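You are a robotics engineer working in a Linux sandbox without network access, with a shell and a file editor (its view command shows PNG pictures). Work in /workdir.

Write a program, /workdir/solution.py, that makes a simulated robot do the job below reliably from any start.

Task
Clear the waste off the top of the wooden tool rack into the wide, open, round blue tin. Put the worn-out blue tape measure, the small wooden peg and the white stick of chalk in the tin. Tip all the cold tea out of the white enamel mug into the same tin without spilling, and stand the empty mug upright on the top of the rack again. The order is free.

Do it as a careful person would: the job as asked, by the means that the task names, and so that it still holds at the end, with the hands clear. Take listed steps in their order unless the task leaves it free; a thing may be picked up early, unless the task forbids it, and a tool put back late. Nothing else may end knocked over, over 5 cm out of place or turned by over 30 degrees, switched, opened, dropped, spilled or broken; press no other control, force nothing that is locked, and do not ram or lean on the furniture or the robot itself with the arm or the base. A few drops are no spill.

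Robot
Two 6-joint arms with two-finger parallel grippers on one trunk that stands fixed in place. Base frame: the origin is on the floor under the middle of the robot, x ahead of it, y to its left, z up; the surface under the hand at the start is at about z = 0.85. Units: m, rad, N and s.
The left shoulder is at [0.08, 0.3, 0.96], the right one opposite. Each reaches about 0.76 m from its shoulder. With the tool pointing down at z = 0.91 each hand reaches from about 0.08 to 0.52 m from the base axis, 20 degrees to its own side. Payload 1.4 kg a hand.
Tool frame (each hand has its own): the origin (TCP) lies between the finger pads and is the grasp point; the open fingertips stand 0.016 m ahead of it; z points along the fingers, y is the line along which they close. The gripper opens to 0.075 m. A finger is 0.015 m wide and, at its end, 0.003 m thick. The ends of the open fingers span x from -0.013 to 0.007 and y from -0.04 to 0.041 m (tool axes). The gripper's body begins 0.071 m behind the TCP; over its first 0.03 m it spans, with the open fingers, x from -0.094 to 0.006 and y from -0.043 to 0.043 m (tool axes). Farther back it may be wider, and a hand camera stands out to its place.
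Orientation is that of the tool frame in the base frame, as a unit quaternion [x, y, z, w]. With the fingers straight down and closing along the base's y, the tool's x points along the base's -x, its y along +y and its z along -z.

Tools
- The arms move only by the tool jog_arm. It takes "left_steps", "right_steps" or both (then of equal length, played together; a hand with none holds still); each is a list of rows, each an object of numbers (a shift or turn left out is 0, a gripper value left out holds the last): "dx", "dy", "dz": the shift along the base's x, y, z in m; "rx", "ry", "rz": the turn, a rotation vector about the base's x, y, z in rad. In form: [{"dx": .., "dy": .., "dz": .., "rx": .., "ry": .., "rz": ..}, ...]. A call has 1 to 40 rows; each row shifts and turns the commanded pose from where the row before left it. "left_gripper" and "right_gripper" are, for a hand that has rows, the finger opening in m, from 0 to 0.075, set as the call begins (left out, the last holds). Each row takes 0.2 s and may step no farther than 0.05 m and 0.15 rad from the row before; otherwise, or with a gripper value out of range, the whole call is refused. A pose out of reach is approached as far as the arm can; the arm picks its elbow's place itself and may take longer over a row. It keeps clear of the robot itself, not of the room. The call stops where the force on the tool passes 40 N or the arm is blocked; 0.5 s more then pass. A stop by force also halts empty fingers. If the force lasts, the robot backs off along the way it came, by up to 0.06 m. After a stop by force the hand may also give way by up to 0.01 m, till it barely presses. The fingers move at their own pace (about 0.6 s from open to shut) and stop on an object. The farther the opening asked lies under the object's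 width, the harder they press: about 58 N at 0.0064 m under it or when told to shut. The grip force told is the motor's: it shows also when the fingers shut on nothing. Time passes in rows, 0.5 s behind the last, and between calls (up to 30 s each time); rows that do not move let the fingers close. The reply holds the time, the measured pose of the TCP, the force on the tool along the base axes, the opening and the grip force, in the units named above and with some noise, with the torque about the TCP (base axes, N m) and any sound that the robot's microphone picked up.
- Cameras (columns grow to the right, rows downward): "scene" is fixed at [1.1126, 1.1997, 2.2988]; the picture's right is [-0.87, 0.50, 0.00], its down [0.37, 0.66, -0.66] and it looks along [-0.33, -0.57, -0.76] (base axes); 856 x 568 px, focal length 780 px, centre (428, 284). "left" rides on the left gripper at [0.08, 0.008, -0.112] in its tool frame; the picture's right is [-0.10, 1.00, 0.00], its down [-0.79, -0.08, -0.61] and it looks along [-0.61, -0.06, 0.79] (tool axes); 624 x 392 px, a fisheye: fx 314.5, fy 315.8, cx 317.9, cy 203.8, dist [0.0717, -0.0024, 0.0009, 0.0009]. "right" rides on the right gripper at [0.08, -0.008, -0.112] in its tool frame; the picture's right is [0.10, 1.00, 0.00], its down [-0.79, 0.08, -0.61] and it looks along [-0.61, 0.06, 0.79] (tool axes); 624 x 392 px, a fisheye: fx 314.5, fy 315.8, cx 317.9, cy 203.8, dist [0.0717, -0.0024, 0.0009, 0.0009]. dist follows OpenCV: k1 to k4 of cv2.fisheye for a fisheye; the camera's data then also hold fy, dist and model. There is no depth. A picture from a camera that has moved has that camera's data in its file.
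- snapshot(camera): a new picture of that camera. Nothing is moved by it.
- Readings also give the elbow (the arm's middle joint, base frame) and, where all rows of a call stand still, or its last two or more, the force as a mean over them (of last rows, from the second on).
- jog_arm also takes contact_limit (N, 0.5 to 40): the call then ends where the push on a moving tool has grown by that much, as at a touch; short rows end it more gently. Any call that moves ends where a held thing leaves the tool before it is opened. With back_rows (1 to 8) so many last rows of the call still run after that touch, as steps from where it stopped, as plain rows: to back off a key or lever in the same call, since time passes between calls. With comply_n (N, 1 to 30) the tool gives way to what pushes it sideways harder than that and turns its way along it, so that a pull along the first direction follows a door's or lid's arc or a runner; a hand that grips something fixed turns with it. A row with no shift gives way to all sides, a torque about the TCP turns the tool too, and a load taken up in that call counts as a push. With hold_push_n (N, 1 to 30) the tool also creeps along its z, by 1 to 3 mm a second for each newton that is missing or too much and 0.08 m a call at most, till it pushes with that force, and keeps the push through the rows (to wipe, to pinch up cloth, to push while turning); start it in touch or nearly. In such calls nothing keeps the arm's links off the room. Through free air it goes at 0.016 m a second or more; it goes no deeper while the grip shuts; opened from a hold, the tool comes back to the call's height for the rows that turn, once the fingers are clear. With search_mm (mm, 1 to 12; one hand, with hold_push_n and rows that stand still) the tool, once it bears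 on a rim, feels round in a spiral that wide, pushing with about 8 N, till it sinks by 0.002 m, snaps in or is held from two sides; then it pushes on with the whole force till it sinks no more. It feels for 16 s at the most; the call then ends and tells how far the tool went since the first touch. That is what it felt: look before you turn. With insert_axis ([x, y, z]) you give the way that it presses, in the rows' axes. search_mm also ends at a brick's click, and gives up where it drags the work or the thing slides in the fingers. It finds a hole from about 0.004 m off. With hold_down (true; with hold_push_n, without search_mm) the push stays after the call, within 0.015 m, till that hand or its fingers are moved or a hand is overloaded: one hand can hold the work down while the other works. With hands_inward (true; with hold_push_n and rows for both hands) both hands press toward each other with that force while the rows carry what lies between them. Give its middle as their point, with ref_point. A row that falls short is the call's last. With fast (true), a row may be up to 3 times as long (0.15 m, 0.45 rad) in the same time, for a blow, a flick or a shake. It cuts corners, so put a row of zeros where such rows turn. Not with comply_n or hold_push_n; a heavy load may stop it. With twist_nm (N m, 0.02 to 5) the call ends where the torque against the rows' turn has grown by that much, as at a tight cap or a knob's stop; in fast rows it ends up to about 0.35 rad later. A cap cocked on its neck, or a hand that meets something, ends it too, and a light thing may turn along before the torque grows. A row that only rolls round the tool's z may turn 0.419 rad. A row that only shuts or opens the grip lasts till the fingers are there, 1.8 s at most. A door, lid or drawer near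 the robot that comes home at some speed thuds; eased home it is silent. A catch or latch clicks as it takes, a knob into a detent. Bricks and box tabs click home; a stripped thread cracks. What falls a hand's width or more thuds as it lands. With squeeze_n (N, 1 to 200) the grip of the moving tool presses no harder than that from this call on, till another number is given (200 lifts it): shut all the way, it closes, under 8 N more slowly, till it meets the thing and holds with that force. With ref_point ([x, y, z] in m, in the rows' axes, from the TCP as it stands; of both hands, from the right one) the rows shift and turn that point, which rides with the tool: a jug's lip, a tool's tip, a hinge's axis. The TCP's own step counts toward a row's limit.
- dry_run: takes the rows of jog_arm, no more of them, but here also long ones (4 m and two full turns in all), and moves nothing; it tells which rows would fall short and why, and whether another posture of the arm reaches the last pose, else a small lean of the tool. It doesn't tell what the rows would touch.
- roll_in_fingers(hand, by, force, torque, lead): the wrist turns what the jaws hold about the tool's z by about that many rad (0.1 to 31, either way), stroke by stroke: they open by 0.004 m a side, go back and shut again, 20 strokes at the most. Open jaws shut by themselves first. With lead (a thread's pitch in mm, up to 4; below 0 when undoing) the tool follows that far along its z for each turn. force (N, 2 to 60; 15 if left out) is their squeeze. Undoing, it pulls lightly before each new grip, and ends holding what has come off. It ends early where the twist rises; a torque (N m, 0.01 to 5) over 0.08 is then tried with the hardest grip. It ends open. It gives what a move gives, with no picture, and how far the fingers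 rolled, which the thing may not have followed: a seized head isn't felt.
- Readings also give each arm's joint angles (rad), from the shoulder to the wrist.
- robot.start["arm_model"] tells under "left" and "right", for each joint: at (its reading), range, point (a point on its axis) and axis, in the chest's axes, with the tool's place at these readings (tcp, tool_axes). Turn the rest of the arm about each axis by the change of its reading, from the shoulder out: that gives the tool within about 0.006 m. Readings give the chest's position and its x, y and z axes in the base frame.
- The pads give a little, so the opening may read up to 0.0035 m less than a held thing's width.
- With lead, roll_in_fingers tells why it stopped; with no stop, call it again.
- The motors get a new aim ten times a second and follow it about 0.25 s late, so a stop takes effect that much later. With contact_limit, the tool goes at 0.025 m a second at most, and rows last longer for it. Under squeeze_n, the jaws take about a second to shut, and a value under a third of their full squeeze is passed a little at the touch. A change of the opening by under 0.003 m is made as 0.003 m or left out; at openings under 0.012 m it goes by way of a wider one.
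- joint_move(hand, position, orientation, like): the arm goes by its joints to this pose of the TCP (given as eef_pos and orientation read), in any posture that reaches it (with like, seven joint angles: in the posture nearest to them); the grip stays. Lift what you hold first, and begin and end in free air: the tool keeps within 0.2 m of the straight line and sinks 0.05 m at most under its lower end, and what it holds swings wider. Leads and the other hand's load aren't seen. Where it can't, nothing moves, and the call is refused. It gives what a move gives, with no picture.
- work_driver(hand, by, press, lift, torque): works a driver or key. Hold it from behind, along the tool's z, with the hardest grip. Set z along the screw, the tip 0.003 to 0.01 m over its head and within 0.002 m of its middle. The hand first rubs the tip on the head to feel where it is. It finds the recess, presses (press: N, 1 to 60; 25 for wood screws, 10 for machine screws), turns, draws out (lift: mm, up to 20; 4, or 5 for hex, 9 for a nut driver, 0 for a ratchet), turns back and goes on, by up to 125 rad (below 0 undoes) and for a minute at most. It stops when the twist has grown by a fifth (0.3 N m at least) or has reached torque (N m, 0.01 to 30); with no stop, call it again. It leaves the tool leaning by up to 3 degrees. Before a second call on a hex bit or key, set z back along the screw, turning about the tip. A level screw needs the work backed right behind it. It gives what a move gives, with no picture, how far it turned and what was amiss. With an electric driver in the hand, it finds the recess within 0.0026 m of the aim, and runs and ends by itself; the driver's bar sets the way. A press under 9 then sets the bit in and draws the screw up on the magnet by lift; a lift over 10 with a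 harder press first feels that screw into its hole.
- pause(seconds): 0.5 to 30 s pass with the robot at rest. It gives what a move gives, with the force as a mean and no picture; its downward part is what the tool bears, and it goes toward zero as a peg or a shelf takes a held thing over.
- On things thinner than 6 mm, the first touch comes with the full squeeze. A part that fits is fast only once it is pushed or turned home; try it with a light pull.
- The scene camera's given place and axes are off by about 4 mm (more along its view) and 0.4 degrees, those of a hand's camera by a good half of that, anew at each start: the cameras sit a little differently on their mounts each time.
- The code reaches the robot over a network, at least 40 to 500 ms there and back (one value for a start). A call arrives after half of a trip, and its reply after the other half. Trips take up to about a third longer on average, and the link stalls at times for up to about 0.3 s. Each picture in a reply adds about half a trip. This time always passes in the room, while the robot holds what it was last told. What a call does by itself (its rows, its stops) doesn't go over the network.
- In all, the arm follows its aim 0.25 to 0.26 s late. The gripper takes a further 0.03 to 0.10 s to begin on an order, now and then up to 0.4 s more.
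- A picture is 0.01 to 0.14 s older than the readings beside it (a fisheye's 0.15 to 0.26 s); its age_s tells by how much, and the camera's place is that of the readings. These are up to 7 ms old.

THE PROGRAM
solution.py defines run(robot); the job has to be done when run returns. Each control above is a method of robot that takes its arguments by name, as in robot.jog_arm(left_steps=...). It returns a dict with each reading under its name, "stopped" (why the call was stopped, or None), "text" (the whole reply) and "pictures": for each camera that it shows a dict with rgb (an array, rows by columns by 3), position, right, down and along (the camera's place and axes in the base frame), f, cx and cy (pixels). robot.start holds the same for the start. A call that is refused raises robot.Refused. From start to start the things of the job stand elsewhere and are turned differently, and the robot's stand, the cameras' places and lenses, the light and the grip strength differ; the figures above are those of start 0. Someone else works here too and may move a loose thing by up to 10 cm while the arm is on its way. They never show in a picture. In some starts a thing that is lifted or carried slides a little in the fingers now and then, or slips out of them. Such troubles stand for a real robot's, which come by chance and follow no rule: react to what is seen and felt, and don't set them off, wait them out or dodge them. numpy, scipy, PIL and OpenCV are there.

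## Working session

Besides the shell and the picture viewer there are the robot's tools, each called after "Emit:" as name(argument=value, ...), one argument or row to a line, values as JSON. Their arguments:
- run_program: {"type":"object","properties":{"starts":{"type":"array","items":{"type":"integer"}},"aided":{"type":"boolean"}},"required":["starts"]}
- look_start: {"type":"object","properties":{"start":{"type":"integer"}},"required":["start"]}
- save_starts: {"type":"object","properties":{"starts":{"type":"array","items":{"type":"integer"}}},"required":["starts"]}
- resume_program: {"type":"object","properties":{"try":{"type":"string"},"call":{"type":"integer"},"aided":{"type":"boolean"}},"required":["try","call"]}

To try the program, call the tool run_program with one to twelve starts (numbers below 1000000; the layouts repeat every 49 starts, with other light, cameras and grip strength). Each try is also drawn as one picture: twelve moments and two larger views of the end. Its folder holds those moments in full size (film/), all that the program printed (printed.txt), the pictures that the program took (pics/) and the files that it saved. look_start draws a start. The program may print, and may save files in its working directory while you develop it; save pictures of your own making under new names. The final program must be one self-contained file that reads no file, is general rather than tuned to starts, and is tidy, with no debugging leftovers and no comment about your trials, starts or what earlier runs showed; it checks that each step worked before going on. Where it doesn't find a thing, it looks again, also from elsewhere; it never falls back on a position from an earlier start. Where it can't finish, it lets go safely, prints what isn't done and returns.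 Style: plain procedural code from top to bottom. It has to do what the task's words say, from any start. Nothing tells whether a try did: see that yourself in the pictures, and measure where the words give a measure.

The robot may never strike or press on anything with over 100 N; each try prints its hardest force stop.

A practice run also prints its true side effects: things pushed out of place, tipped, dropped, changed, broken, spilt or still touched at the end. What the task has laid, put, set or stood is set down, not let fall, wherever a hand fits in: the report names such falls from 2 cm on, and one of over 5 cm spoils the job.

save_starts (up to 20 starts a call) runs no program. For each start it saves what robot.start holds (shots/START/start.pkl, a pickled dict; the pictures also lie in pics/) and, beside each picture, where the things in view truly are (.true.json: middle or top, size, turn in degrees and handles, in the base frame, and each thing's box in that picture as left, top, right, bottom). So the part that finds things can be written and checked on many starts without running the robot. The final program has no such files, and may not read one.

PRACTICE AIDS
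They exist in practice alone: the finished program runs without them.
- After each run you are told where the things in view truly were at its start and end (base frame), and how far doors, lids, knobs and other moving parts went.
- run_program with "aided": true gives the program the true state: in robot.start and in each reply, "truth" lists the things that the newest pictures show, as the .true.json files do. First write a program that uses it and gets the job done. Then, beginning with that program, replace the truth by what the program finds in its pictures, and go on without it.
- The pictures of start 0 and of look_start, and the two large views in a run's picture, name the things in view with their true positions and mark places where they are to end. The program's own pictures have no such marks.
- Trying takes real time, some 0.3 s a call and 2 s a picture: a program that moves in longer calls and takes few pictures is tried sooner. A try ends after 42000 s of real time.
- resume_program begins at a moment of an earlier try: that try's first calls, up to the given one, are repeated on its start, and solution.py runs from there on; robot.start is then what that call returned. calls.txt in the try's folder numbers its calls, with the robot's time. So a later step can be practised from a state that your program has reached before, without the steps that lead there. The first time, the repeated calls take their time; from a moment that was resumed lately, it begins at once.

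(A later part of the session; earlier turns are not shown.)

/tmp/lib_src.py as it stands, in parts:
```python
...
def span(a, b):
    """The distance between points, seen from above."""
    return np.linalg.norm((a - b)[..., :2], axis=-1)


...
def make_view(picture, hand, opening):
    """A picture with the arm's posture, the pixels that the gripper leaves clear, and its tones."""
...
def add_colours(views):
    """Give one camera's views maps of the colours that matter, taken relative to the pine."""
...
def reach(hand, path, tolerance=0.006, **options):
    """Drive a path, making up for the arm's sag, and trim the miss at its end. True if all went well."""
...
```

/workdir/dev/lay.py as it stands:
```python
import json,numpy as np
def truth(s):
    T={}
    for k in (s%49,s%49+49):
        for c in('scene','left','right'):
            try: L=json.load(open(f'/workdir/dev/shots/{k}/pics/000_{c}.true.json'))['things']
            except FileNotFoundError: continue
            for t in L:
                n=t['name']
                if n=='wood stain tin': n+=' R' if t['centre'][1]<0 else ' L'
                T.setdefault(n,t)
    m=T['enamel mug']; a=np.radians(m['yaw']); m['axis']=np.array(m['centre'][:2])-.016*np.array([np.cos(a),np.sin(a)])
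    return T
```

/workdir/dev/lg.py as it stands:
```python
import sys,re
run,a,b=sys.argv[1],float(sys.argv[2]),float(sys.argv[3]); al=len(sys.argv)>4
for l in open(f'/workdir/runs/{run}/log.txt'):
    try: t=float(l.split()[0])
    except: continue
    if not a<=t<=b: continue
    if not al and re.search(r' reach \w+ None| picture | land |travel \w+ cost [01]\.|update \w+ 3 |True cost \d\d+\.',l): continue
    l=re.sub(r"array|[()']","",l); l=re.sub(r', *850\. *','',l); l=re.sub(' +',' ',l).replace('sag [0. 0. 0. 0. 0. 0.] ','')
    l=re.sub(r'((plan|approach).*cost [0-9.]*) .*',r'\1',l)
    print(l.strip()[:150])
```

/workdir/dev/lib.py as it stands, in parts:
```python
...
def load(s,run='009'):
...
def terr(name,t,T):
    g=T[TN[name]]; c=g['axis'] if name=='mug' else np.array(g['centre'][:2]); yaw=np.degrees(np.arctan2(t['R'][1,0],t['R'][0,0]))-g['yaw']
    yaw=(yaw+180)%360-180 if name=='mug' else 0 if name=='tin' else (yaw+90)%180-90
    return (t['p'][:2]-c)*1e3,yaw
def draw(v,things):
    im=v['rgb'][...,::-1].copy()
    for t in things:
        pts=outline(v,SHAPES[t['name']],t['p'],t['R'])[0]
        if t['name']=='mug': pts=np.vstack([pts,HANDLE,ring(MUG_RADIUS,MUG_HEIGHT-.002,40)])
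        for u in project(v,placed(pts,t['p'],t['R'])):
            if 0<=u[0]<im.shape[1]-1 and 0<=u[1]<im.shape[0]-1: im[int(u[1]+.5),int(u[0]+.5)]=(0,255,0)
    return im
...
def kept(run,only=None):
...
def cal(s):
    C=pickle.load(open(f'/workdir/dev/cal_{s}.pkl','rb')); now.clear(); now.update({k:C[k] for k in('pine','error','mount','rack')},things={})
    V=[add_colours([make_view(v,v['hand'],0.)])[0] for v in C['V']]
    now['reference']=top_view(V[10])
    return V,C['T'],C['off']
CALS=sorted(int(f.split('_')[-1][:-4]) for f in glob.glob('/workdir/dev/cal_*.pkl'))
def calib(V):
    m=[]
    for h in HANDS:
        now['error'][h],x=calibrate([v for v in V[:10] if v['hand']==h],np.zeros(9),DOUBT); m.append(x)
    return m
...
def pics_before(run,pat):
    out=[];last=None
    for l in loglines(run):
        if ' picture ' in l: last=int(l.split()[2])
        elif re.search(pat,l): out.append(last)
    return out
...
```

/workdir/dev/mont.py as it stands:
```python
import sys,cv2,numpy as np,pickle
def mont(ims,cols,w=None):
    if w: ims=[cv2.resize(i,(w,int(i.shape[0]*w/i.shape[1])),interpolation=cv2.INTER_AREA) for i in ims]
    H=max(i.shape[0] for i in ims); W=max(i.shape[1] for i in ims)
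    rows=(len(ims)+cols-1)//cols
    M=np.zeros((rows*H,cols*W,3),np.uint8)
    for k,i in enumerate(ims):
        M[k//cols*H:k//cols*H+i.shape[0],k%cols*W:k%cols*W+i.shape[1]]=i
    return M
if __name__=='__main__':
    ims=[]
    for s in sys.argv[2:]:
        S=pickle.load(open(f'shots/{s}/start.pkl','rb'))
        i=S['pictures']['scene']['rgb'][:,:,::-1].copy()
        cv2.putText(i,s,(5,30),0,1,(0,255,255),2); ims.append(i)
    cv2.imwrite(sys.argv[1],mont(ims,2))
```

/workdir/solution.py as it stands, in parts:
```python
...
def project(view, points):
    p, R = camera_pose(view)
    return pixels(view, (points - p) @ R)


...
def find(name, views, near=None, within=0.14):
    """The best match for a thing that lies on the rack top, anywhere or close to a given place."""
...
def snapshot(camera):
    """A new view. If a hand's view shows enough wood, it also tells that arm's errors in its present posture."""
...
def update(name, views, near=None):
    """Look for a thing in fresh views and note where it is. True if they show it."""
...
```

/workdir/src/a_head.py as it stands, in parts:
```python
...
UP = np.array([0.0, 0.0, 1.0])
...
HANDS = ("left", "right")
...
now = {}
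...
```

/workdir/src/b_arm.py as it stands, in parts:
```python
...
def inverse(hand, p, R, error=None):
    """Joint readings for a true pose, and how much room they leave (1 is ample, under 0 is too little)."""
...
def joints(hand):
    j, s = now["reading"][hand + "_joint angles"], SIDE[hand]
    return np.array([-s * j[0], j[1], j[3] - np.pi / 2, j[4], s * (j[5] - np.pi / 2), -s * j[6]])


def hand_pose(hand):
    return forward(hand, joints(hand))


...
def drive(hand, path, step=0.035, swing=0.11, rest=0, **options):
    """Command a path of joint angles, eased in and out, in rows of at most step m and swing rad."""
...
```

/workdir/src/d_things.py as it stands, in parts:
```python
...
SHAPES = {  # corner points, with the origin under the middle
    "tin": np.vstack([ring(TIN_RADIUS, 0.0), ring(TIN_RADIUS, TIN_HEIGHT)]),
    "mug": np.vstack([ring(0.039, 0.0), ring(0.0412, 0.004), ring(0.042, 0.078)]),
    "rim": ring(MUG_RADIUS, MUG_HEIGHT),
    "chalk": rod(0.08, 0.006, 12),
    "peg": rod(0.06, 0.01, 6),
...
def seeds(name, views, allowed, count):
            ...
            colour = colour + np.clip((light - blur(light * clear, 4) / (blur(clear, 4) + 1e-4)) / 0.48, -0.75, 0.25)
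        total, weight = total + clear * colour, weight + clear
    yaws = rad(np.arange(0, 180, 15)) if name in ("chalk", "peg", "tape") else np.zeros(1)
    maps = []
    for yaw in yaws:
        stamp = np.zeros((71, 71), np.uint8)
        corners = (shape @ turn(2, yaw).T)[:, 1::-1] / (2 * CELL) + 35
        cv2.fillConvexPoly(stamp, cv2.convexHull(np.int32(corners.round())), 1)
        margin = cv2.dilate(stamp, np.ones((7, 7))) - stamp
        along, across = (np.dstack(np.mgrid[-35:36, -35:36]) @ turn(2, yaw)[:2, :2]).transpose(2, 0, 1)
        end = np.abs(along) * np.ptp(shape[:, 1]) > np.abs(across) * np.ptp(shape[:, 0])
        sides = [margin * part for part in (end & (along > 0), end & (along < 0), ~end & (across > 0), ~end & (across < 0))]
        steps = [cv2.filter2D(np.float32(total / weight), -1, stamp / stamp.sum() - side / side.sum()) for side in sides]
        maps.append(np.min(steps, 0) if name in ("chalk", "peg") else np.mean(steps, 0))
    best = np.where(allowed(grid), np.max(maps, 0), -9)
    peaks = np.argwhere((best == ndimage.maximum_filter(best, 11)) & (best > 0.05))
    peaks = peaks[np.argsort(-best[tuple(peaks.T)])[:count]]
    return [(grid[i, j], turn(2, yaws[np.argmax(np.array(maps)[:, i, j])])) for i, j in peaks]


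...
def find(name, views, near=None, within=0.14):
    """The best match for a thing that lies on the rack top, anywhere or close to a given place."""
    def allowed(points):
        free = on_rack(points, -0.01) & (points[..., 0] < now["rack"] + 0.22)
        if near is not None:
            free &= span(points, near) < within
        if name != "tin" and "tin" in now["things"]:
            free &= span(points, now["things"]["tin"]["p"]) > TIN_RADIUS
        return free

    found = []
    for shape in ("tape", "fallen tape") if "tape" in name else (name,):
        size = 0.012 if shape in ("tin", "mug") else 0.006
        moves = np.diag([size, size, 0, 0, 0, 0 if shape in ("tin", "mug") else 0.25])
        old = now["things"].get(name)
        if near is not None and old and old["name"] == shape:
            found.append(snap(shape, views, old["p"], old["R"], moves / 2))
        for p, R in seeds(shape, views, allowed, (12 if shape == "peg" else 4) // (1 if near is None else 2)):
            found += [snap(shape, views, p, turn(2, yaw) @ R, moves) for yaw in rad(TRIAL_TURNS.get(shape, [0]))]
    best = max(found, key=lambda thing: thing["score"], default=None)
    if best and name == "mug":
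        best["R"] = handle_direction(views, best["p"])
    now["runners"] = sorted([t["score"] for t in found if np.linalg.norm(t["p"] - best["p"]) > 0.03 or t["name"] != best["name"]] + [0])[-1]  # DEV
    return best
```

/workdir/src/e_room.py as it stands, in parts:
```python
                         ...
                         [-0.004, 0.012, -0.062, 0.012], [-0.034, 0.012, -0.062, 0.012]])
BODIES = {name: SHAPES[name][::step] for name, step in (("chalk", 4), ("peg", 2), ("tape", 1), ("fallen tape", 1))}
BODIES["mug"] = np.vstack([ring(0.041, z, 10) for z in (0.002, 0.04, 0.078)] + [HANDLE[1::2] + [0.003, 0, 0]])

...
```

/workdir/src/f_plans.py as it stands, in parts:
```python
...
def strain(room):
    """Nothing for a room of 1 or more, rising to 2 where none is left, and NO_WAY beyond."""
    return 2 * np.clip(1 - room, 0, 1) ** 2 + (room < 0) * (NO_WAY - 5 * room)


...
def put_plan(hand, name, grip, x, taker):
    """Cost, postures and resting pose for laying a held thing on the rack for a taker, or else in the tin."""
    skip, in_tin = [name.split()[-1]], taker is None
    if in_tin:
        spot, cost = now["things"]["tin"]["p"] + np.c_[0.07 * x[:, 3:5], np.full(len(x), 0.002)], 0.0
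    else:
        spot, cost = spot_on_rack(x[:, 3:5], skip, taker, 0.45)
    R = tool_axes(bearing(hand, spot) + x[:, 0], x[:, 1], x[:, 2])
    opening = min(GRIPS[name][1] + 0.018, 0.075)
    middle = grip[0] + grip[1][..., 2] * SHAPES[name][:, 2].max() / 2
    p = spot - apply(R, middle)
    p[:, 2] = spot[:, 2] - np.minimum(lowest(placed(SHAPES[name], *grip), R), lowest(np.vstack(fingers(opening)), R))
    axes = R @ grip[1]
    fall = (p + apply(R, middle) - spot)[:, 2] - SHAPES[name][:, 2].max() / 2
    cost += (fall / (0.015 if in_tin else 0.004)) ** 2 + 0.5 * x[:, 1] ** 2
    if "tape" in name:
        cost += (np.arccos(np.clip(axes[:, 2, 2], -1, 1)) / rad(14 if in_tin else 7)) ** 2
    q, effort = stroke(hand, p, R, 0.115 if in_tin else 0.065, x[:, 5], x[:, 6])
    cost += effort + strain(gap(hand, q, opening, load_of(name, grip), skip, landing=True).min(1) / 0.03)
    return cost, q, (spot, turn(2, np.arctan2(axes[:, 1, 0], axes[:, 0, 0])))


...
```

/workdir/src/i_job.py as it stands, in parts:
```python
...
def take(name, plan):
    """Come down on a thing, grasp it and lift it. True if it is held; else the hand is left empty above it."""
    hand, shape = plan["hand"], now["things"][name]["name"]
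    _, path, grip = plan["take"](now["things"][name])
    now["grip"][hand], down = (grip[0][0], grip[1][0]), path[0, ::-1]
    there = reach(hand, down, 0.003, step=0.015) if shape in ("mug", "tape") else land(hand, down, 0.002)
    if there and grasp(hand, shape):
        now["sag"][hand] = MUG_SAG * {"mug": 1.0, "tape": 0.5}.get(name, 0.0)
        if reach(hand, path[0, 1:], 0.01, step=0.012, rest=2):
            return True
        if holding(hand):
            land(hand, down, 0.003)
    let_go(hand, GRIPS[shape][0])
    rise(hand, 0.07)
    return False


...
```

```bash
cd /workdir; python dev/lg.py 013_start98 0 900 | grep -n "mug True" ; t=$(grep "===== mug True" runs/013_start98/log.txt | cut -d' ' -f1); python dev/lg.py 013_start98 $t 900 a | grep -v ' local \| glance \|picture\|calibrated' | cut -c1-140 | head -60; echo; t=$(grep "===== peg True" runs/013_start107/log.txt | cut -d' ' -f1);  python dev/lg.py 013_start107 $t 900 a | grep -v ' local \| glance \|calibrated' | cut -c1-140 | head -40
```

```text
69:269 ===== mug True 269.2
269 reach left None miss [ 2.9 1.1 -0.3] w 0.0747
269 update mug 4 mug, [593.3, 299.9], yaw -36 score 1.14/0.02 sight 2.56
269 tea left 0 of 92
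269 tea left 0 of 101
269 tea left 0 of 105
269 tea None 0 of 105
269 ===== mug True 269.2
269 plan left tape None cost 2.8
269 plan right tape None cost 4.1
269 plan right tape left cost 1.0
269 travel right cost 0.8
279 reach right None miss [-0. -0.2 2.7] w 0.0718
279 update tape 1 tape, [ 489., -176.], yaw 92 score 0.60/0.36 sight 0.83
284 reach right None miss [-0.7 0.5 -0.2] sag [-1.3 12.9 0.7 -3. 3.7 -1.7] w 0.0718
287 grasp right tape w 0.0318 57.8 None
290 reach right None miss [ 6.9 1.8 -4.8] sag [ 0. -14. -6. -17.5 0. 0. ] w 0.0318
290 approach right cost 0.7
290 travel right cost 0.5
295 reach right None miss [-0.1 2.5 1.8] sag [ 0. -14. -6. -17.5 0. 0. ] w 0.0318
295 update tin 3 tin, [617.9, 86. ], yaw 0 score 0.72/0.08 sight 0.98
299 reach right None miss [1.3 3.7 3.2] sag [ 0. -14. -6. -17.5 0. 0. ] w 0.0318
301 land right miss [-0.9 1.4 0.2] depth 0.0040 [-1.0, 0.5, 0.7]
302 land right miss [-0.6 1.3 -0.4] depth 0.0092 [4.7, 5.2, 3.5]
306 reach right None miss [-0.1 -0.3 -7.1] w 0.0496
306 ===== tape False 306.1
306 plan left tape None cost 1.7
306 plan right tape None cost 5.3
306 travel right cost 1.4
315 reach right None miss [ 1.6 -2.4 0.8] w 0.0747
315 travel left cost 1.2
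320 reach left None miss [-1.8 4.3 1.7] w 0.0718
320 update tape 1 tape, [445.7, -3.3], yaw 114 score 0.69/0.27 sight 0.85
325 reach left None miss [-0.2 0.9 -1.4] sag [-1.6 10.1 8.1 -7.9 -6.1 -5.3] w 0.0718
327 grasp left tape w 0.0318 58.1 None
332 reach left None miss [ 0.2 1.5 -2.8] sag [ -1.5 -29.4 -15.5 -17.5 -1.3 -3.6] w 0.0318
332 approach left cost 1.2
332 travel left cost 0.5
338 reach left None miss [-0.5 -0.1 1.5] sag [ 2.9 -3.7 -30. -23.6 -0.4 -5.3] w 0.0318
338 update tin 3 tin, [617.5, 87.7], yaw 0 score 0.44/0.07 sight 0.73
344 reach left held up miss [ 20.9 -14. 66.5] sag [ 2.9 -3.7 -30. -23.6 -0.4 -5.3] w 0.0318
346 reach left None miss [ 2.1 -1. 1.4] sag [ 2.9 -3.7 -30. -23.6 -0.4 -5.3] w 0.0318
346 approach left cost 1.2
346 travel left cost 0.2
349 reach left None miss [1.6 3.7 3.2] sag [ 2.9 -3.7 -30. -23.6 -0.4 -5.3] w 0.0318
349 update tin 3 tin, [618.6, 86.1], yaw 0 score 0.45/0.06 sight 0.78
355 reach left held up miss [18.6 -6.8 69.8] sag [ 2.9 -3.7 -30. -23.6 -0.4 -5.3] w 0.0318
357 reach left None miss [ 1.7 1.2 -1.8] sag [ 2.9 -3.7 -30. -23.6 -0.4 -5.3] w 0.0318
357 approach left cost 0.2
357 travel left cost 1.3
363 reach left None miss [ 4.7 0.9 -0.6] sag [ 2.9 -3.7 -30. -23.6 -0.4 -5.3] w 0.0318
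363 update tin 3 tin, [618.9, 85.8], yaw 0 score 0.59/0.11 sight 0.66
368 reach left None miss [2.3 0.8 1.8] sag [ 3. -2.3 -7.2 -35.2 3.4 0.4] w 0.0318
370 land left miss [-0.5 -0.7 3.8] depth 0.0040 [-1.1, -1.0, 6.5]
371 land left miss [2. 0.3 4.1] depth 0.0100 [-0.8, 0.2, 7.7]
376 reach left None miss [-0.9 -0.8 -7.4] w 0.0496
376 ===== tape False 375.5
376 plan left tape None cost 1.8
376 travel left cost 0.3
379 reach left None miss [ 2.2 0.9 -2.7] w 0.0718
379 update tape 1 tape, [445. , 403.9], yaw -166 score 0.67/0.24 sight 0.85

204 reach right None miss [ 0.1 -1.1 -11.5] w 0.0369
204 picture 26 None
204 picture 27 left
204 picture 28 right
204 update tin 3 tin, [ 644.8, -132.1], yaw 0 score 0.80/0.00 sight 1.07
204 ===== peg True 204.5
204 plan left mug None cost 5.5
204 plan left mug right cost 0.5
204 travel right cost 1.4
218 reach right None miss [ 1.2 -2.3 -1.6] w 0.0747
218 travel left cost 1.4
223 reach left None miss [-0.3 2.5 7.4] w 0.0450
223 picture 29 left
223 rim score 0.71 [-3.9 -3.1 1.3] along -3.6
226 reach left None miss [ 0.2 0.9 -0.2] sag [ -2.8 12.6 10.5 -13.4 3.4 -6.7] w 0.0450
228 grasp left mug w 0.0108 55.6 None
232 reach left stopped in row 13 left hand: the held thing left the tool; the commanded pose is now the measured one miss [1.4 1.7 3.2] sag 
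235 reach left None miss [ 4.1 0.1 -4.8] w 0.0447
235 ===== mug False 235.4
235 travel left cost 1.4
240 reach left None miss [4.2 2.5 3.1] w 0.0747
243 picture 30 left
247 picture 31 left
251 picture 32 left
254 picture 33 left
258 picture 34 left
264 picture 35 right
267 picture 36 right
272 picture 37 right
275 picture 38 right
278 picture 39 right
281 picture 40 None
281 update tin 11 tin, [ 645. , -133.4], yaw 0 score 0.79/0.08 sight 3.31
281 update mug 11 mug, [801.8, 423.7], yaw -156 score 0.15/0.12 sight 1.68
281 update tape 11 tape, [ 496.6, -246.5], yaw -78 score 0.52/0.27 sight 4.97
281 travel left cost 1.3
298 reach left None miss [-2.3 2.4 4.7] w 0.0750
298 picture 41 left
298 travel left cost 0.4
303 reach left None miss [ 3.6 -3.5 3.3] w 0.0750
```

View /workdir/runs/013_start98/film.png

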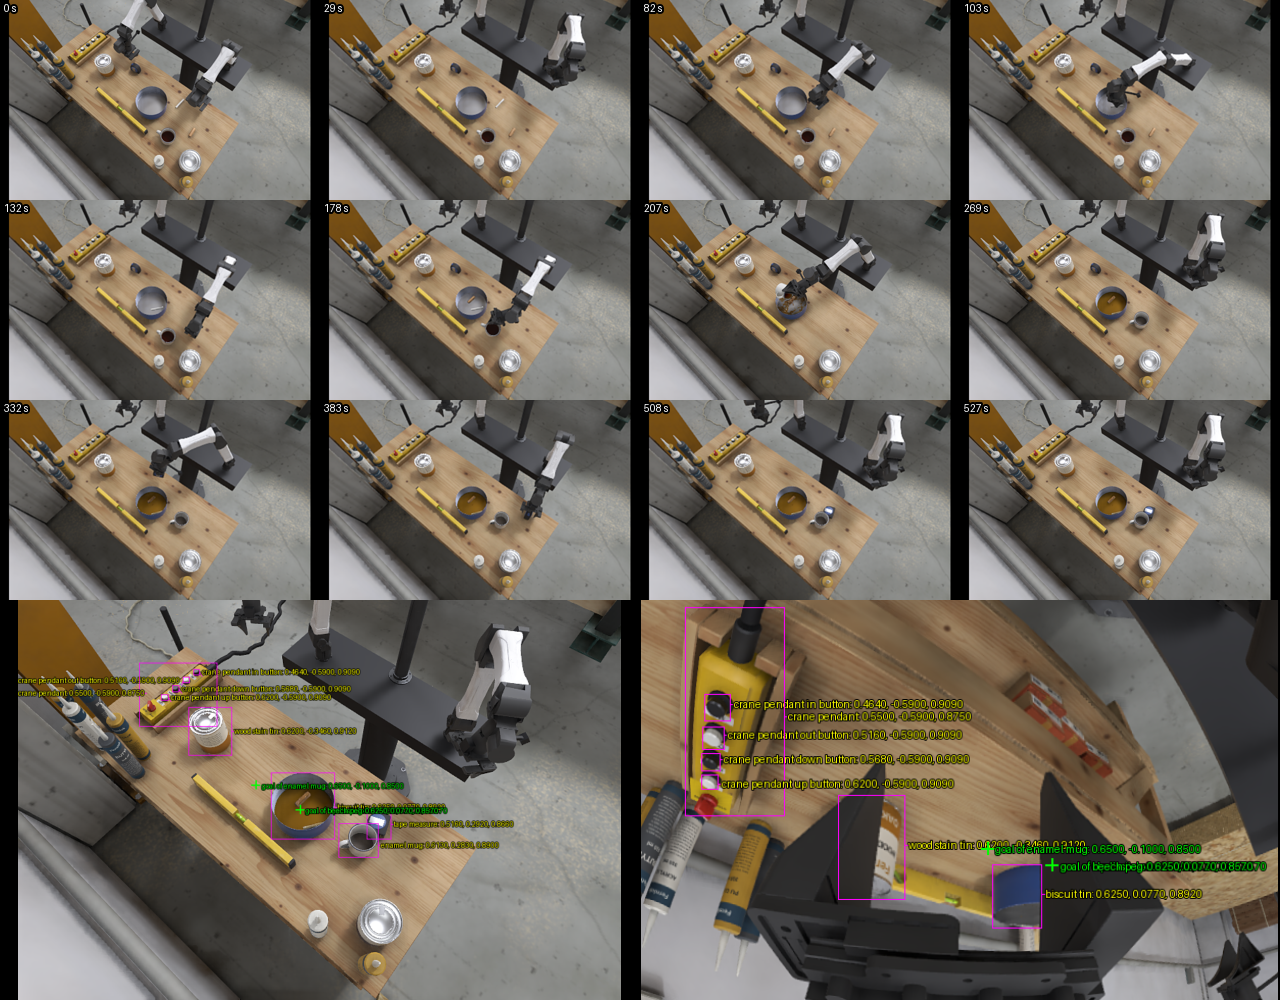

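```bash
cd /workdir; python dev/lg.py 013_start98 379 900 a | grep -v ' local \| glance \|picture\|calibrated\|travel\|w 0.07' | cut -c1-190 | head -24; ls runs/013_start107; grep -n "22[6-9]\.\|23[0-3]\." runs/013_start107/calls.txt | cut -c1-250; grep "204 plan left mug right\|left the tool" runs/013_start107/log.txt;  grep "33[2-9] approach\|346 approach\|33[2-9] picture\|349 picture" runs/013_start98/log.txt
```

```text
379 update tape 1 tape, [445. , 403.9], yaw -166 score 0.67/0.24 sight 0.85
387 grasp left tape w 0.0318 58.1 None
392 reach left None miss [-1.1 -0. -0.8] sag [ -0.6 -25.3 -18.5 -16.5 0.3 -1.3] w 0.0318
392 approach left cost 1.4
395 reach left stopped in row 5 left hand: the held thing left the tool; the commanded pose is now the measured one miss [-83.6 136.9 25.3] sag [ -0.6
399 reach left None miss [ 2.2 0.2 -6.3] w 0.0444
399 ===== tape False 398.9
448 update tin 11 tin, [561.1, 345.6], yaw 0 score 0.14/0.09 sight 2.28
448 update mug 11 mug, [593.4, 300.1], yaw -36 score 0.94/0.14 sight 2.86
448 update tape 11 fallen tape, [508.7, 302.1], yaw 103 score 0.47/0.27 sight 3.42
482 update tin 4 tin, [743.8, 63.6], yaw 0 score 0.02/0.00 sight 1.70
527 update tin 11 tin, [558.8, 348.6], yaw 0 score 0.16/0.07 sight 2.25
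527 update mug 11 mug, [593.7, 300.2], yaw -36 score 0.89/0.07 sight 2.74
527 update tape 11 fallen tape, [509. , 300.9], yaw -167 score 0.48/0.25 sight 3.25
527 cpu 132.316910336
calls.txt
film
film.png
kept.pkl
log.txt
pics
printed.txt
show_011.jpg
show_018.jpg
show_022.jpg
show_029.jpg
show_045.jpg
solution.py
107:107 227.4 s jog_arm
108:108 228.4 s jog_arm
109:109 231.7 s jog_arm
110:110 232.4 s jog_arm
111:111 233.8 s jog_arm
204 plan left mug right cost 0.5 [0.231, 0.991, 0.911, 0.009, 0.006, 0.11, -1.0, 0.056, 0.0]
232 reach left stopped in row 13 (left hand): the held thing left the tool; the commanded pose is now the measured one miss [1.4 1.7 3.2] sag [  0. -28. -12. -35.   0.   0.] w 0.0000
332 approach left cost 1.2 [-0.298, 0.58, 0.038, -1.0, -0.898, 0.0, 0.113]
338 picture 48 None
338 picture 49 right
338 picture 50 left
346 approach left cost 1.2 [-0.152, 0.592, 0.086, -0.908, -0.982, 0.001, 0.106]
349 picture 51 None
349 picture 52 right
349 picture 53 left
```

View /workdir/runs/013_start107/film.png

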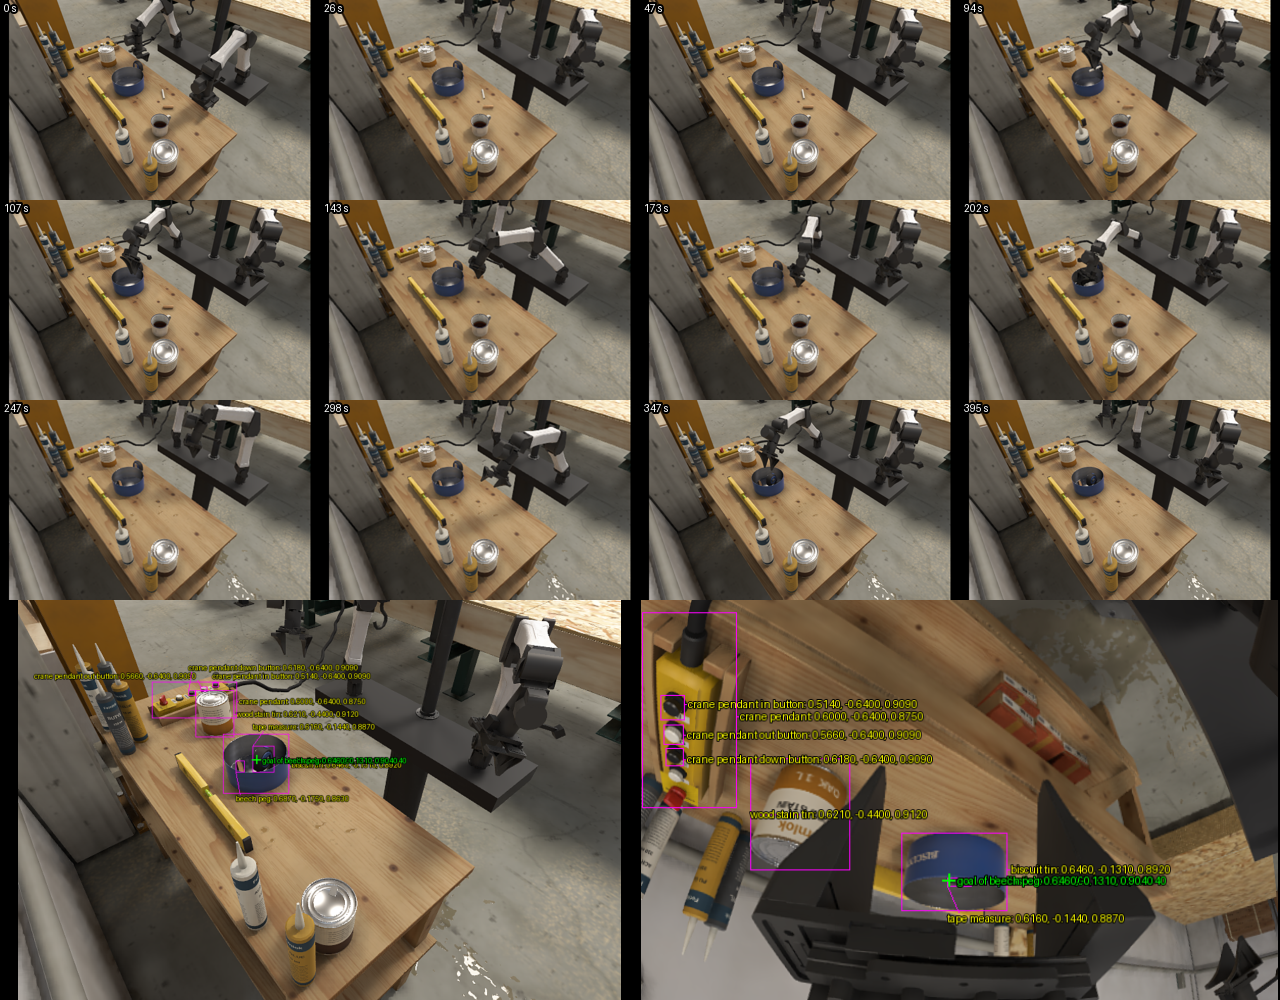

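```bash
cd /workdir; grep -h "in hand" runs/013_start{100,74,123,83,98}/log.txt | cut -c1-100; cp solution.py /tmp/sol_013.py; cat src/a_head.py src/b_arm.py > solution.py; cat >> solution.py <<'EOF'

def run(robot):
    now.update(robot=robot, reading=robot.start, error={h: np.zeros(9) for h in HANDS})
    hand = "left"
    now["command"] = {h: joints(h) for h in HANDS}
    p, R = hand_pose(hand)
    sag = np.array([0.0, -0.028, -0.012, -0.035, 0.0, 0.0])
    robot.snapshot(camera=hand)
    for k, z in enumerate(np.arange(0, 0.101, 0.0125)):
        why = drive(hand, [inverse(hand, p + z * UP - [0.2 * z, 0, 0], R)[0] + sag], step=0.012)
        r = now["reading"]
        print(k, r["time_s"], why, ((hand_pose(hand)[0] - p) * 1e3).round(), r["left_width"], r["left_gripper_force"], r["left_force"])
        robot.snapshot(camera=hand)
        if why:
            break
EOF
```

```text
200 in hand score 0.87 rim shift [ 2.4 -1.   8.4] turn [ 1.8 -3.5 -3.7] up [-4.1 12.  55.6]
207 in hand score 1.08 rim shift [ 4.3 -0.5 -5.3] turn [ 0.6 -0.5 -1.2] up [ 0.6  2.7 56.9]
246 in hand score 1.18 rim shift [-1.1  2.   3.2] turn [ 0.3  3.2 -0.1] up [-0.1 -5.  56.8]
255 in hand score 0.92 rim shift [0.6 1.5 0.8] turn [ 0.8  0.5 -1.1] up [  3.7 -17.7  54. ]
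292 in hand score 0.92 rim shift [-0.9  0.4  1.8] turn [ 0.4  0.9 -0.6] up [  2.1 -20.5  53.2]
299 in hand score 1.11 rim shift [-1.1  1.5  2.4] turn [ 0.8  1.2 -1.1] up [ 0.   0.3 57. ]
195 in hand score 0.89 rim shift [ 5.7  0.2 10.8] turn [ 3.2 -3.4 -7.4] up [-2.5 15.5 54.8]
205 in hand score 1.04 rim shift [ 1.4 -0.  -2.1] turn [ 0.6 -0.6 -1.5] up [14.1 15.8 52.9]
241 in hand score 1.07 rim shift [0.  0.1 1.5] turn [-0.2  1.2  0.5] up [14.1 14.  53.4]
250 in hand score 0.98 rim shift [ 2.3 -0.1  1.5] turn [-0.4  3.   0.9] up [ 2.8 -1.1 56.9]
216 in hand score 0.88 rim shift [9.3 1.5 9.2] turn [ 3.6 -4.9 -9.3] up [-1.9 18.  54.1]
227 in hand score 1.10 rim shift [ 0.5 -0.4 -1.1] turn [ 0.3 -0.3 -0.7] up [14.2 14.  53.4]
266 in hand score 1.10 rim shift [-0.2  0.2  1.1] turn [-0.1  0.4  0. ] up [15.1 14.8 52.9]
275 in hand score 1.07 rim shift [-3.3 -0.7  4.5] turn [-0.4 -0.1  0.7] up [ 0.3  1.4 57. ]
308 in hand score 0.62 rim shift [-5.1 -1.4 11.1] turn [-0.3 -0.2  0.3] up [-5.3 -5.1 56.5]
316 in hand score 0.93 rim shift [-1.3 -0.2 11.1] turn [-0.   3.7  0. ] up [ 2.1 -2.2 56.9]
435 in hand score 1.15 rim shift [-0.2  2.5  0.5] turn [-0.   0.8 -0.1] up [ 4.3 -5.4 56.6]
445 in hand score 0.89 rim shift [0.1 0.6 1.5] turn [ 0.8  1.  -1.1] up [  4.4 -17.5  54.1]
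483 in hand score 0.90 rim shift [0.7 2.5 0.3] turn [ 1.1  1.1 -1.4] up [  1.9 -19.2  53.6]
491 in hand score 1.10 rim shift [-1.3 -0.6  1.2] turn [-0.2 -0.1  0.4] up [ 0.7 -2.4 56.9]
178 in hand score 0.88 rim shift [-1.6 -1.5  1.9] turn [ 0.   1.  -0.1] up [ 1.3  6.9 56.6]
187 in hand score 0.84 rim shift [ 3.6 -0.  -2.4] turn [-0.1  0.7  0.2] up [ 3.7 19.  53.6]
195 in hand score 0.83 rim shift [-1.3  0.4  0.9] turn [ 0.1 -0.3 -0.4] up [ 6.1 18.7 53.5]
229 in hand score 0.83 rim shift [0.  0.2 0.3] turn [ 0.   0.1 -0.1] up [ 4.3 20.6 53. ]
236 in hand score 1.06 rim shift [ 0.3 -0.4 -0.5] turn [-0.3 -0.4  0.3] up [-0.3  1.  57. ]
```

Emit:
resume_program(
  try="013_start107",
  call=108,
)

```text
start 107: the program ran to its end; ended at 236 s after 13 calls; force stops 0; side effects: none; picture: runs/014_start107/film.png
truly, at the start (base frame, m): tape measure middle [0.496, -0.244, 0.883], turned -79.0 degrees; biscuit tin middle [0.646, -0.131, 0.892], turned -6.0 degrees; chalk stick middle [0.528, 0.07, 0.856], turned -123.0 degrees; beech peg middle [0.577, 0.172, 0.859], turned -38.0 degrees; enamel mug middle [0.699, 0.262, 0.89], turned -177.0 degrees; wood stain tin middle [0.621, -0.44, 0.912], turned -90.0 degrees; crane pendant in button middle [0.514, -0.64, 0.909], slid to -0.0 (shut 0.0, open 0.004); crane pendant out button middle [0.566, -0.64, 0.909], slid to -0.0 (shut 0.0, open 0.004); crane pendant middle [0.6, -0.64, 0.875], turned -90.0 degrees; crane pendant down button middle [0.618, -0.64, 0.909], slid to -0.0 (shut 0.0, open 0.004); wood screw box middle [0.53, -0.1, 0.525], turned -91.0 degrees; crane pendant up button middle [0.67, -0.64, 0.909], slid to -0.0 (shut 0.0, open 0.004); wood stain tin middle [0.82,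 0.42, 0.912], turned -60.0 degrees
truly, at the end (base frame, m): tape measure middle [0.496, -0.244, 0.883], turned -79.0 degrees; biscuit tin middle [0.646, -0.131, 0.892], turned -6.0 degrees; beech peg middle [0.687, -0.175, 0.863], turned 69.0 degrees; enamel mug middle [0.708, 0.268, 0.89], turned -154.0 degrees; wood stain tin middle [0.82, 0.42, 0.912], turned -60.0 degrees; sealant cartridge middle [0.93, 0.3, 0.992], turned -125.0 degrees; glue cartridge middle [0.92, 0.46, 0.992], turned -78.0 degrees; crane pendant in button middle [0.514, -0.64, 0.909], slid to -0.0 (shut 0.0, open 0.004); wood stain tin middle [0.621, -0.44, 0.912], turned -90.0 degrees; crane pendant out button middle [0.566, -0.64, 0.909], slid to -0.0 (shut 0.0, open 0.004); spirit level middle [0.83, -0.1, 0.876], turned 88.0 degrees; crane pendant down button middle [0.618, -0.64, 0.909], slid to -0.0 (shut 0.0, open 0.004)
truly, parts that move: crane pendant in button slides from 0 (shut) to 4 (open) mm: -0 at the start, -0 to -0 on the way, -0 at the end; crane pendant out button slides from 0 (shut) to 4 (open) mm: -0 at the start, -0 to -0 on the way, -0 at the end; crane pendant down button slides from 0 (shut) to 4 (open) mm: -0 at the start, -0 to -0 on the way, -0 at the end; crane pendant up button slides from 0 (shut) to 4 (open) mm: -0 at the start, -0 to -0 on the way, -0 at the end; crane pendant stop switch turns from 0 (shut) to 90 (open) degrees: 0 at the start, 0 to 0 on the way, 0 at the end
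0 230.0 None [1. 1. 2.] 0.0108 55.9 [3.5, -0.4, -1.7]
1 231.0 None [-1.  0.  3.] 0.0108 55.8 [5.7, 0.2, -2.7]
2 232.1 None [-9.  3.  4.] 0.0093 56.2 [-4.7, 0.4, -3.8]
3 233.1 None [-15.   3.   9.] 0.0093 55.7 [0.5, 0.3, -5.1]
4 234.1 None [-17.   2.  23.] 0.0093 55.8 [-0.1, 0.2, -5.1]
5 235.8 stopped in row 2 (left hand): the held thing left the tool; the commanded pose is now the measured one [-14.   4.  60.] 0.0 35.5 [1.3, 1.1, -0.1]
```

```bash
cd /workdir; ls runs/014_start107/pics; python - <<'EOF'
import cv2,glob,numpy as np
fs=sorted(glob.glob('runs/014_start107/pics/*left.png'))[-7:]
ims=[cv2.imread(f)[::-1,::-1][60:,100:524] for f in fs]
while len(ims)%3: ims.append(ims[0]*0)
cv2.imwrite('pics/a.png',np.vstack([np.hstack(ims[i:i+3]) for i in range(0,len(ims),3)]))
EOF
```

```text
134_left.json
134_left.png
137_left.json
137_left.png
139_left.json
139_left.png
141_left.json
141_left.png
143_left.json
143_left.png
145_left.json
145_left.png
147_left.json
147_left.png
```

View /workdir/pics/a.png

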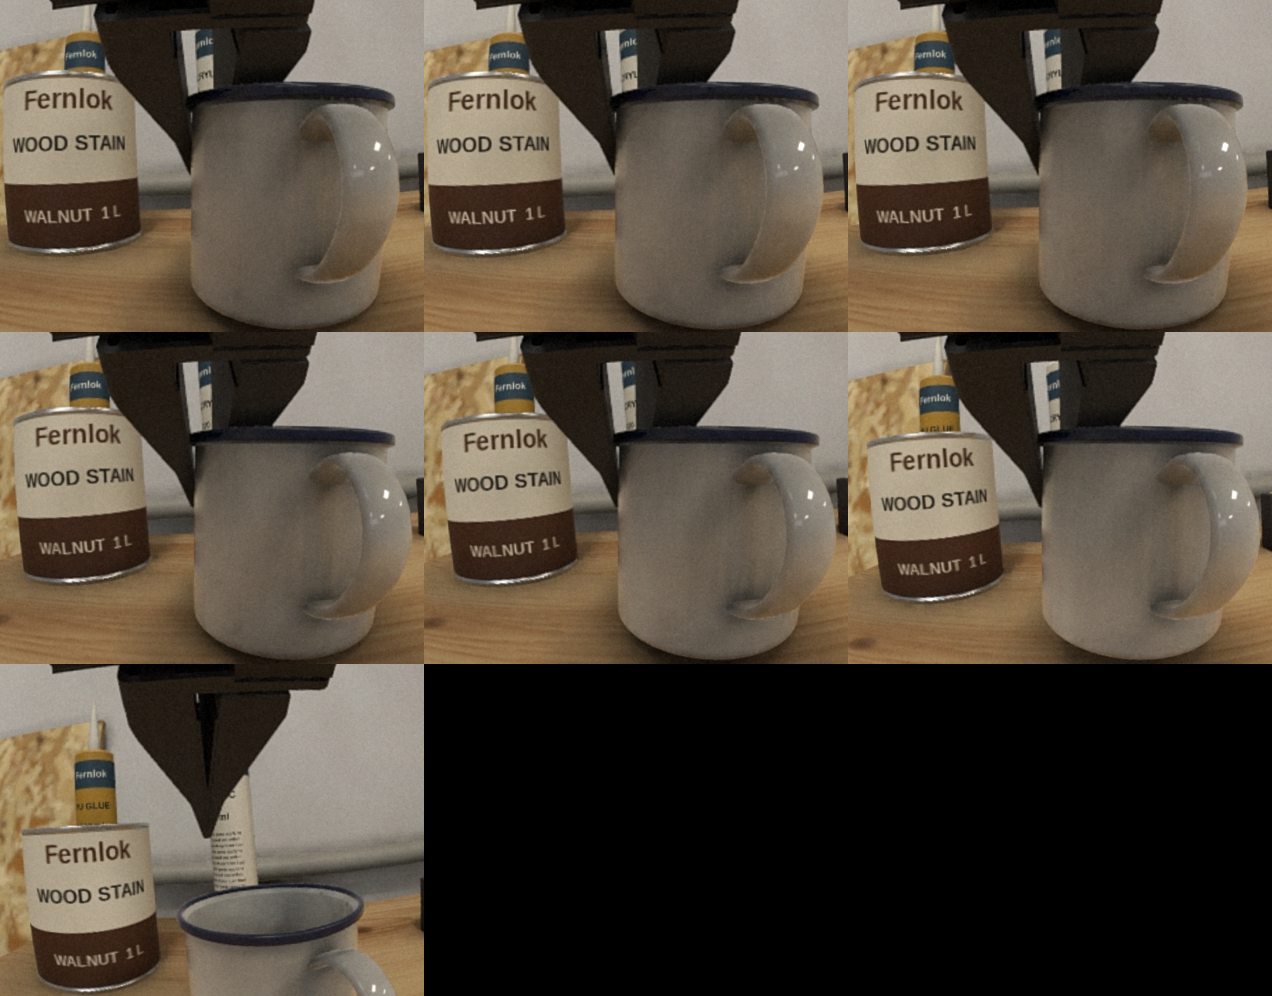

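```bash
cd /workdir; cp /tmp/sol_013.py solution.py; grep "picture" runs/013_start98/log.txt | awk '$1>399{printf "%s:%s%s ", $1,$3,substr($4,1,1)}'; cat > dev/t39.py <<'EOF'
from lib import *
run='013_start98'
a,b=pics_before(run,'update tin 11')[-2:]
K,V=kept(run,list(range(11))+list(range(a-10,a+1))+list(range(b-10,b+1)))
S=[]
for e in (a,b):
    W=V[e-10:e+1]; print(calib(W)); S.append([dict({k:v for k,v in K['views'][i].items() if k not in('things','opening')},**({'error':V[i]['error']} if V[i]['hand'] else {})) for i in range(e-10,e+1)])
pickle.dump(dict(S=S,pine=now['pine'],mount=now['mount'],rack=now['rack'],error=now['error']),open('fallen.pkl','wb'))
W=V[a-10:a+1]; t=find('tape',W); print(t); ims=[]
for v in W:
    u=project(v,t['p']+.015*UP).astype(int); im=cv2.copyMakeBorder(draw(v,[t]),99,99,99,99,0)
    if 0<u[0]<v['rgb'].shape[1] and 0<u[1]<v['rgb'].shape[0]:
        ims.append(cv2.resize(im[u[1]+99-60:u[1]+99+60,u[0]+99-60:u[0]+99+60],None,fx=3,fy=3,interpolation=cv2.INTER_CUBIC))
while len(ims)%4: ims.append(ims[0]*0)
cv2.imwrite('../pics/a.png',np.vstack([np.hstack(ims[i:i+4]) for i in range(0,len(ims),4)]))
EOF
cd dev; python t39.py
```

```text
406:58l 410:59l 415:60l 418:61l 422:62l 429:63r 432:64r 437:65r 441:66r 444:67r 448:68N 466:69l 471:70l 477:71l 482:72N 486:73l 490:74l 494:75l 498:76l 502:77l 508:78r 512:79r 516:80r 520:81r 524:82r 527:83N [np.float64(0.7604599977363133), np.float64(0.7593515996289357)]
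[np.float64(0.7504775689174059), np.float64(0.7376424126357765)]
{'name': 'fallen tape', 'p': array([0.5, 0.3, 0.8]), 'R': array([[-1. ,  0.2,  0. ],
       [-0.2, -1. ,  0. ],
       [ 0. ,  0. ,  1. ]]), 'score': np.float64(0.4939907663696177), 'sight': np.float64(3.3266108514570387)}
```

View /workdir/pics/a.png

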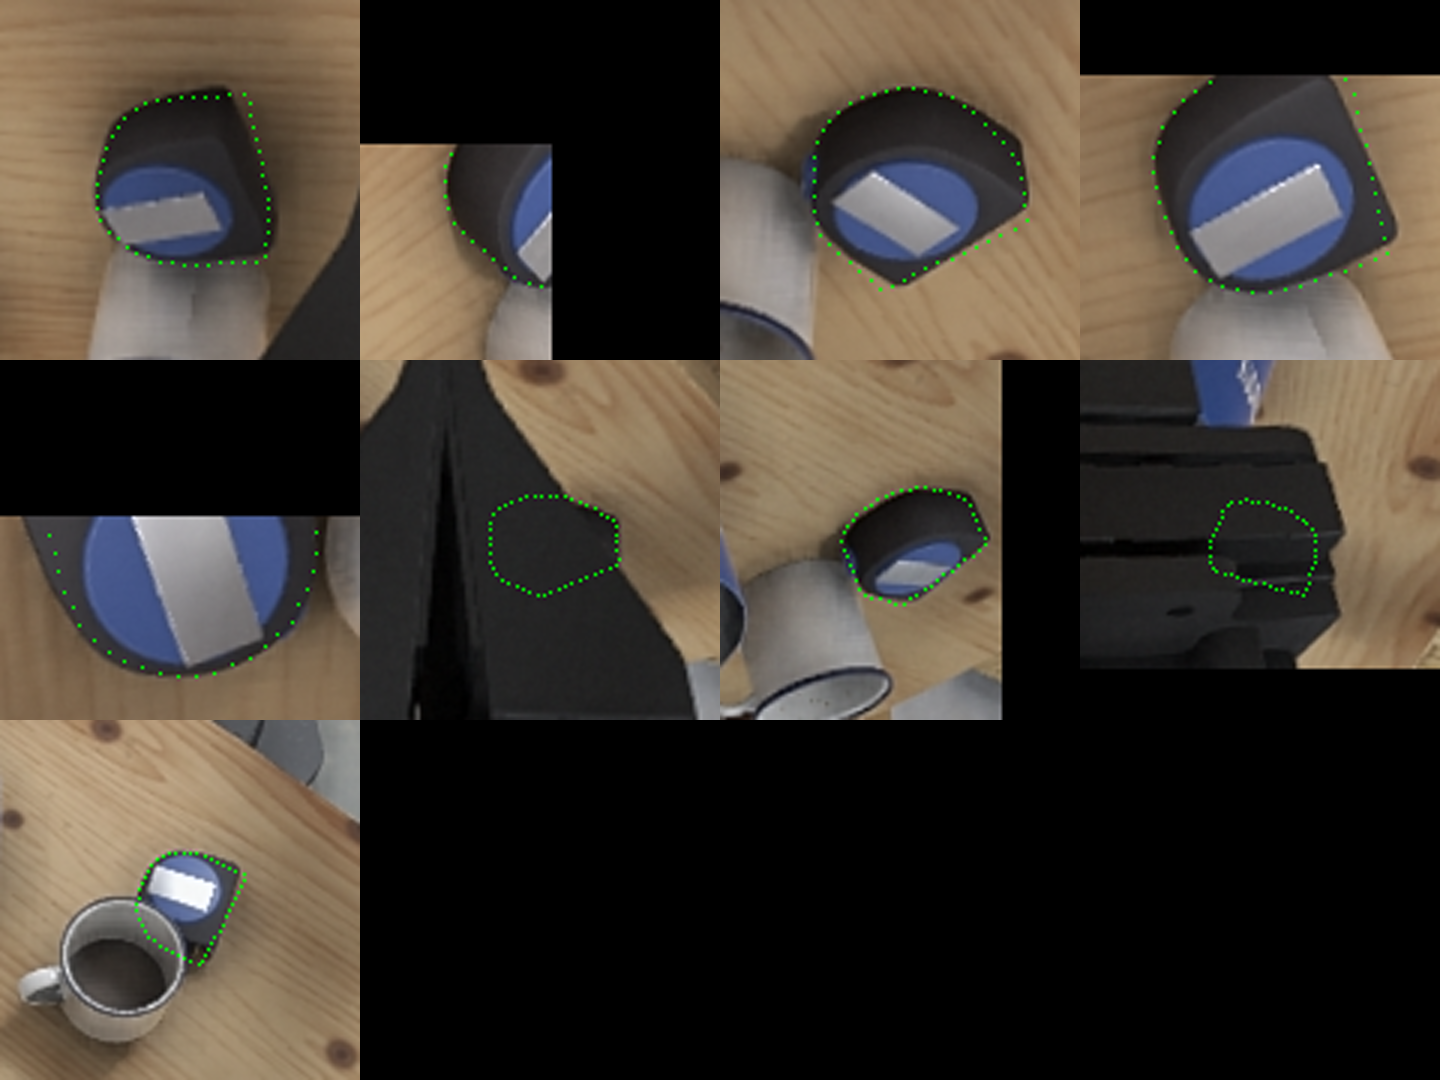

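```bash
cd /workdir; python - <<'EOF'
def sub(f,a,b):
    s=open(f).read(); assert s.count(a)==1,(f,a); open(f,'w').write(s.replace(a,b))
f='src/d_things.py'
sub(f,'''        margin = cv2.dilate(stamp, np.ones((7, 7))) - stamp
''','''        margin = cv2.dilate(stamp, np.ones((7, 7))) - stamp
        if name == "tin":  # only its wall: the tea in it is as brown as the wood
            stamp -= cv2.erode(stamp, np.ones((11, 11)))
''')
sub(f,'''        if near is not None and old and old["name"] == shape:''','''        if old and old["name"] == shape:''')
f='src/e_room.py'
sub(f,'''BODIES = {name: SHAPES[name][::step] for name, step in (("chalk", 4), ("peg", 2), ("tape", 1), ("fallen tape", 1))}
''','''BODIES = {name: np.vstack([SHAPES[name][::step], SHAPES[name][::2 * step] * [0, 1, 1]])
          for name, step in (("chalk", 4), ("peg", 2), ("tape", 1), ("fallen tape", 1))}
''')
f='src/f_plans.py'
sub(f,'''        spot, cost = now["things"]["tin"]["p"] + np.c_[0.07 * x[:, 3:5], np.full(len(x), 0.002)], 0.0
''','''        spot = now["things"]["tin"]["p"] + np.c_[0.06 * x[:, 3:5], np.full(len(x), 0.002)]
        cost = strain((0.06 - span(spot, now["things"]["tin"]["p"])) / 0.015)
''')
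sub('src/i_job.py','''        if reach(hand, path[0, 1:], 0.01, step=0.012, rest=2):''','''        if reach(hand, path[0, 1:], 0.01, step=0.006 if name == "mug" else 0.012, rest=2):''')
EOF
cat dev/t25.py | head -20; cat > dev/t40.py <<'EOF'
from lib import *
D=pickle.load(open('fallen.pkl','rb'))
for S in D['S']:
    now.clear(); now.update({k:D[k] for k in('pine','mount','rack','error')},things={})
    V=[add_colours([make_view(v,v['hand'],0.)])[0] for v in S]
    for W in (V,V[10:],[V[10],V[5]],[V[10],V[0]]):
        t=find('tin',W); print(len(W),t['p']*1e3,'%.2f/%.2f'%(t['score'],now['runners']),end=' | ')
    print()
    for k in range(4):
        t=find('tape',V); print(t['name'],t['p'][:2]*1e3,'%.0f %.2f'%(np.degrees(np.arctan2(t['R'][1,0],t['R'][0,0])),t['score']),end=' | ')
    print()
for s in CALS:
    V,T,off=cal(s); print(s,end=' ')
    for W in (V,V[10:]):
        t=find('tin',W); print('%.0f %.2f/%.2f'%(np.linalg.norm(terr('tin',t,T)[0]),t['score'],now['runners']),end=' ')
    print(end='| ')
EOF
cd dev; python t40.py
```

```text
from lib import *
for s in CALS[int(sys.argv[1])::2]:
    V,T,off=cal(s); o=[]
    for n in THINGS:
        t=find(n,V[:11])
        if t['score']>SURE: now['things'][n]=t
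        e,y=terr(n,t,T); e=e-off*1e3; o.append('%s %.2f/%.2f (%d,%d,%d)%s'%(t['name'],t['score'],now['runners'],*e,y,'' if np.abs(e).max()<15 else '!!!'))
    # scene alone
    t=now['things'].get('mug'); a=find('mug',V[10:],t['p']); b=find('tin',V[10:],now['things']['tin']['p']); r=now['runners']
    print(s,' '.join(o),'| scene mug %.2f tin %.2f/%.2f'%(a['score'],b['score'],r),flush=True)
11 [618.   86.3 850. ] 0.82/0.17 | 1 [545.6 241.5 850. ] 0.10/0.06 | 2 [ 645.6 -374.7  850. ] 0.13/0.10 | 2 [618.2  84.8 850. ] 0.61/0.07 | 
fallen tape [509.7 301.3] -163 0.56 | fallen tape [509.9 301.3] -162 0.56 | fallen tape [509.5 301.2] -165 0.55 | fallen tape [508.6 301.9] 104 0.46 | 
11 [618.   86.4 850. ] 0.81/0.16 | 1 [545.7 241.5 850. ] 0.10/0.07 | 2 [618.2  86.9 850. ] 0.51/0.10 | 2 [618.2  84.6 850. ] 0.61/0.07 | 
fallen tape [509.4 301. ] -167 0.50 | fallen tape [509.9 301.1] -161 0.54 | fallen tape [509.5 301. ] -163 0.53 | fallen tape [509.8 301.1] -161 0.54 | 
1 10 0.84/0.11 9 0.62/0.09 | 2 13 0.81/0.08 11 0.63/0.10 | 5 12 0.89/0.10 13 0.41/0.07 | 7 3 0.84/0.07 3 0.42/0.10 | 12 16 0.70/0.11 17 0.36/0.08 | 21 10 0.86/0.11 10 0.45/0.07 | 22 8 0.85/0.06 7 0.51/0.08 | 25 3 0.84/0.08 3 0.58/0.09 | 33 2 0.73/0.06 4 0.40/0.12 | 37 3 0.86/0.05 3 0.36/0.10 | 48 11 0.83/0.15 11 0.36/0.13 | 98 12 0.79/0.07 10 0.50/0.06 | 100 12 0.83/0.06 14 0.46/0.11 | 107 2 0.80/0.06 1 0.47/0.11 | 116 5 0.80/0.07 4 0.40/0.08 | 120 3 0.86/0.06 3 0.50/0.06 | 123 3 0.85/0.05 4 0.62/0.17 | 125 21 0.78/0.11 20 0.48/0.10 | 131 5 0.70/0.12 8 0.38/0.07 | 
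```

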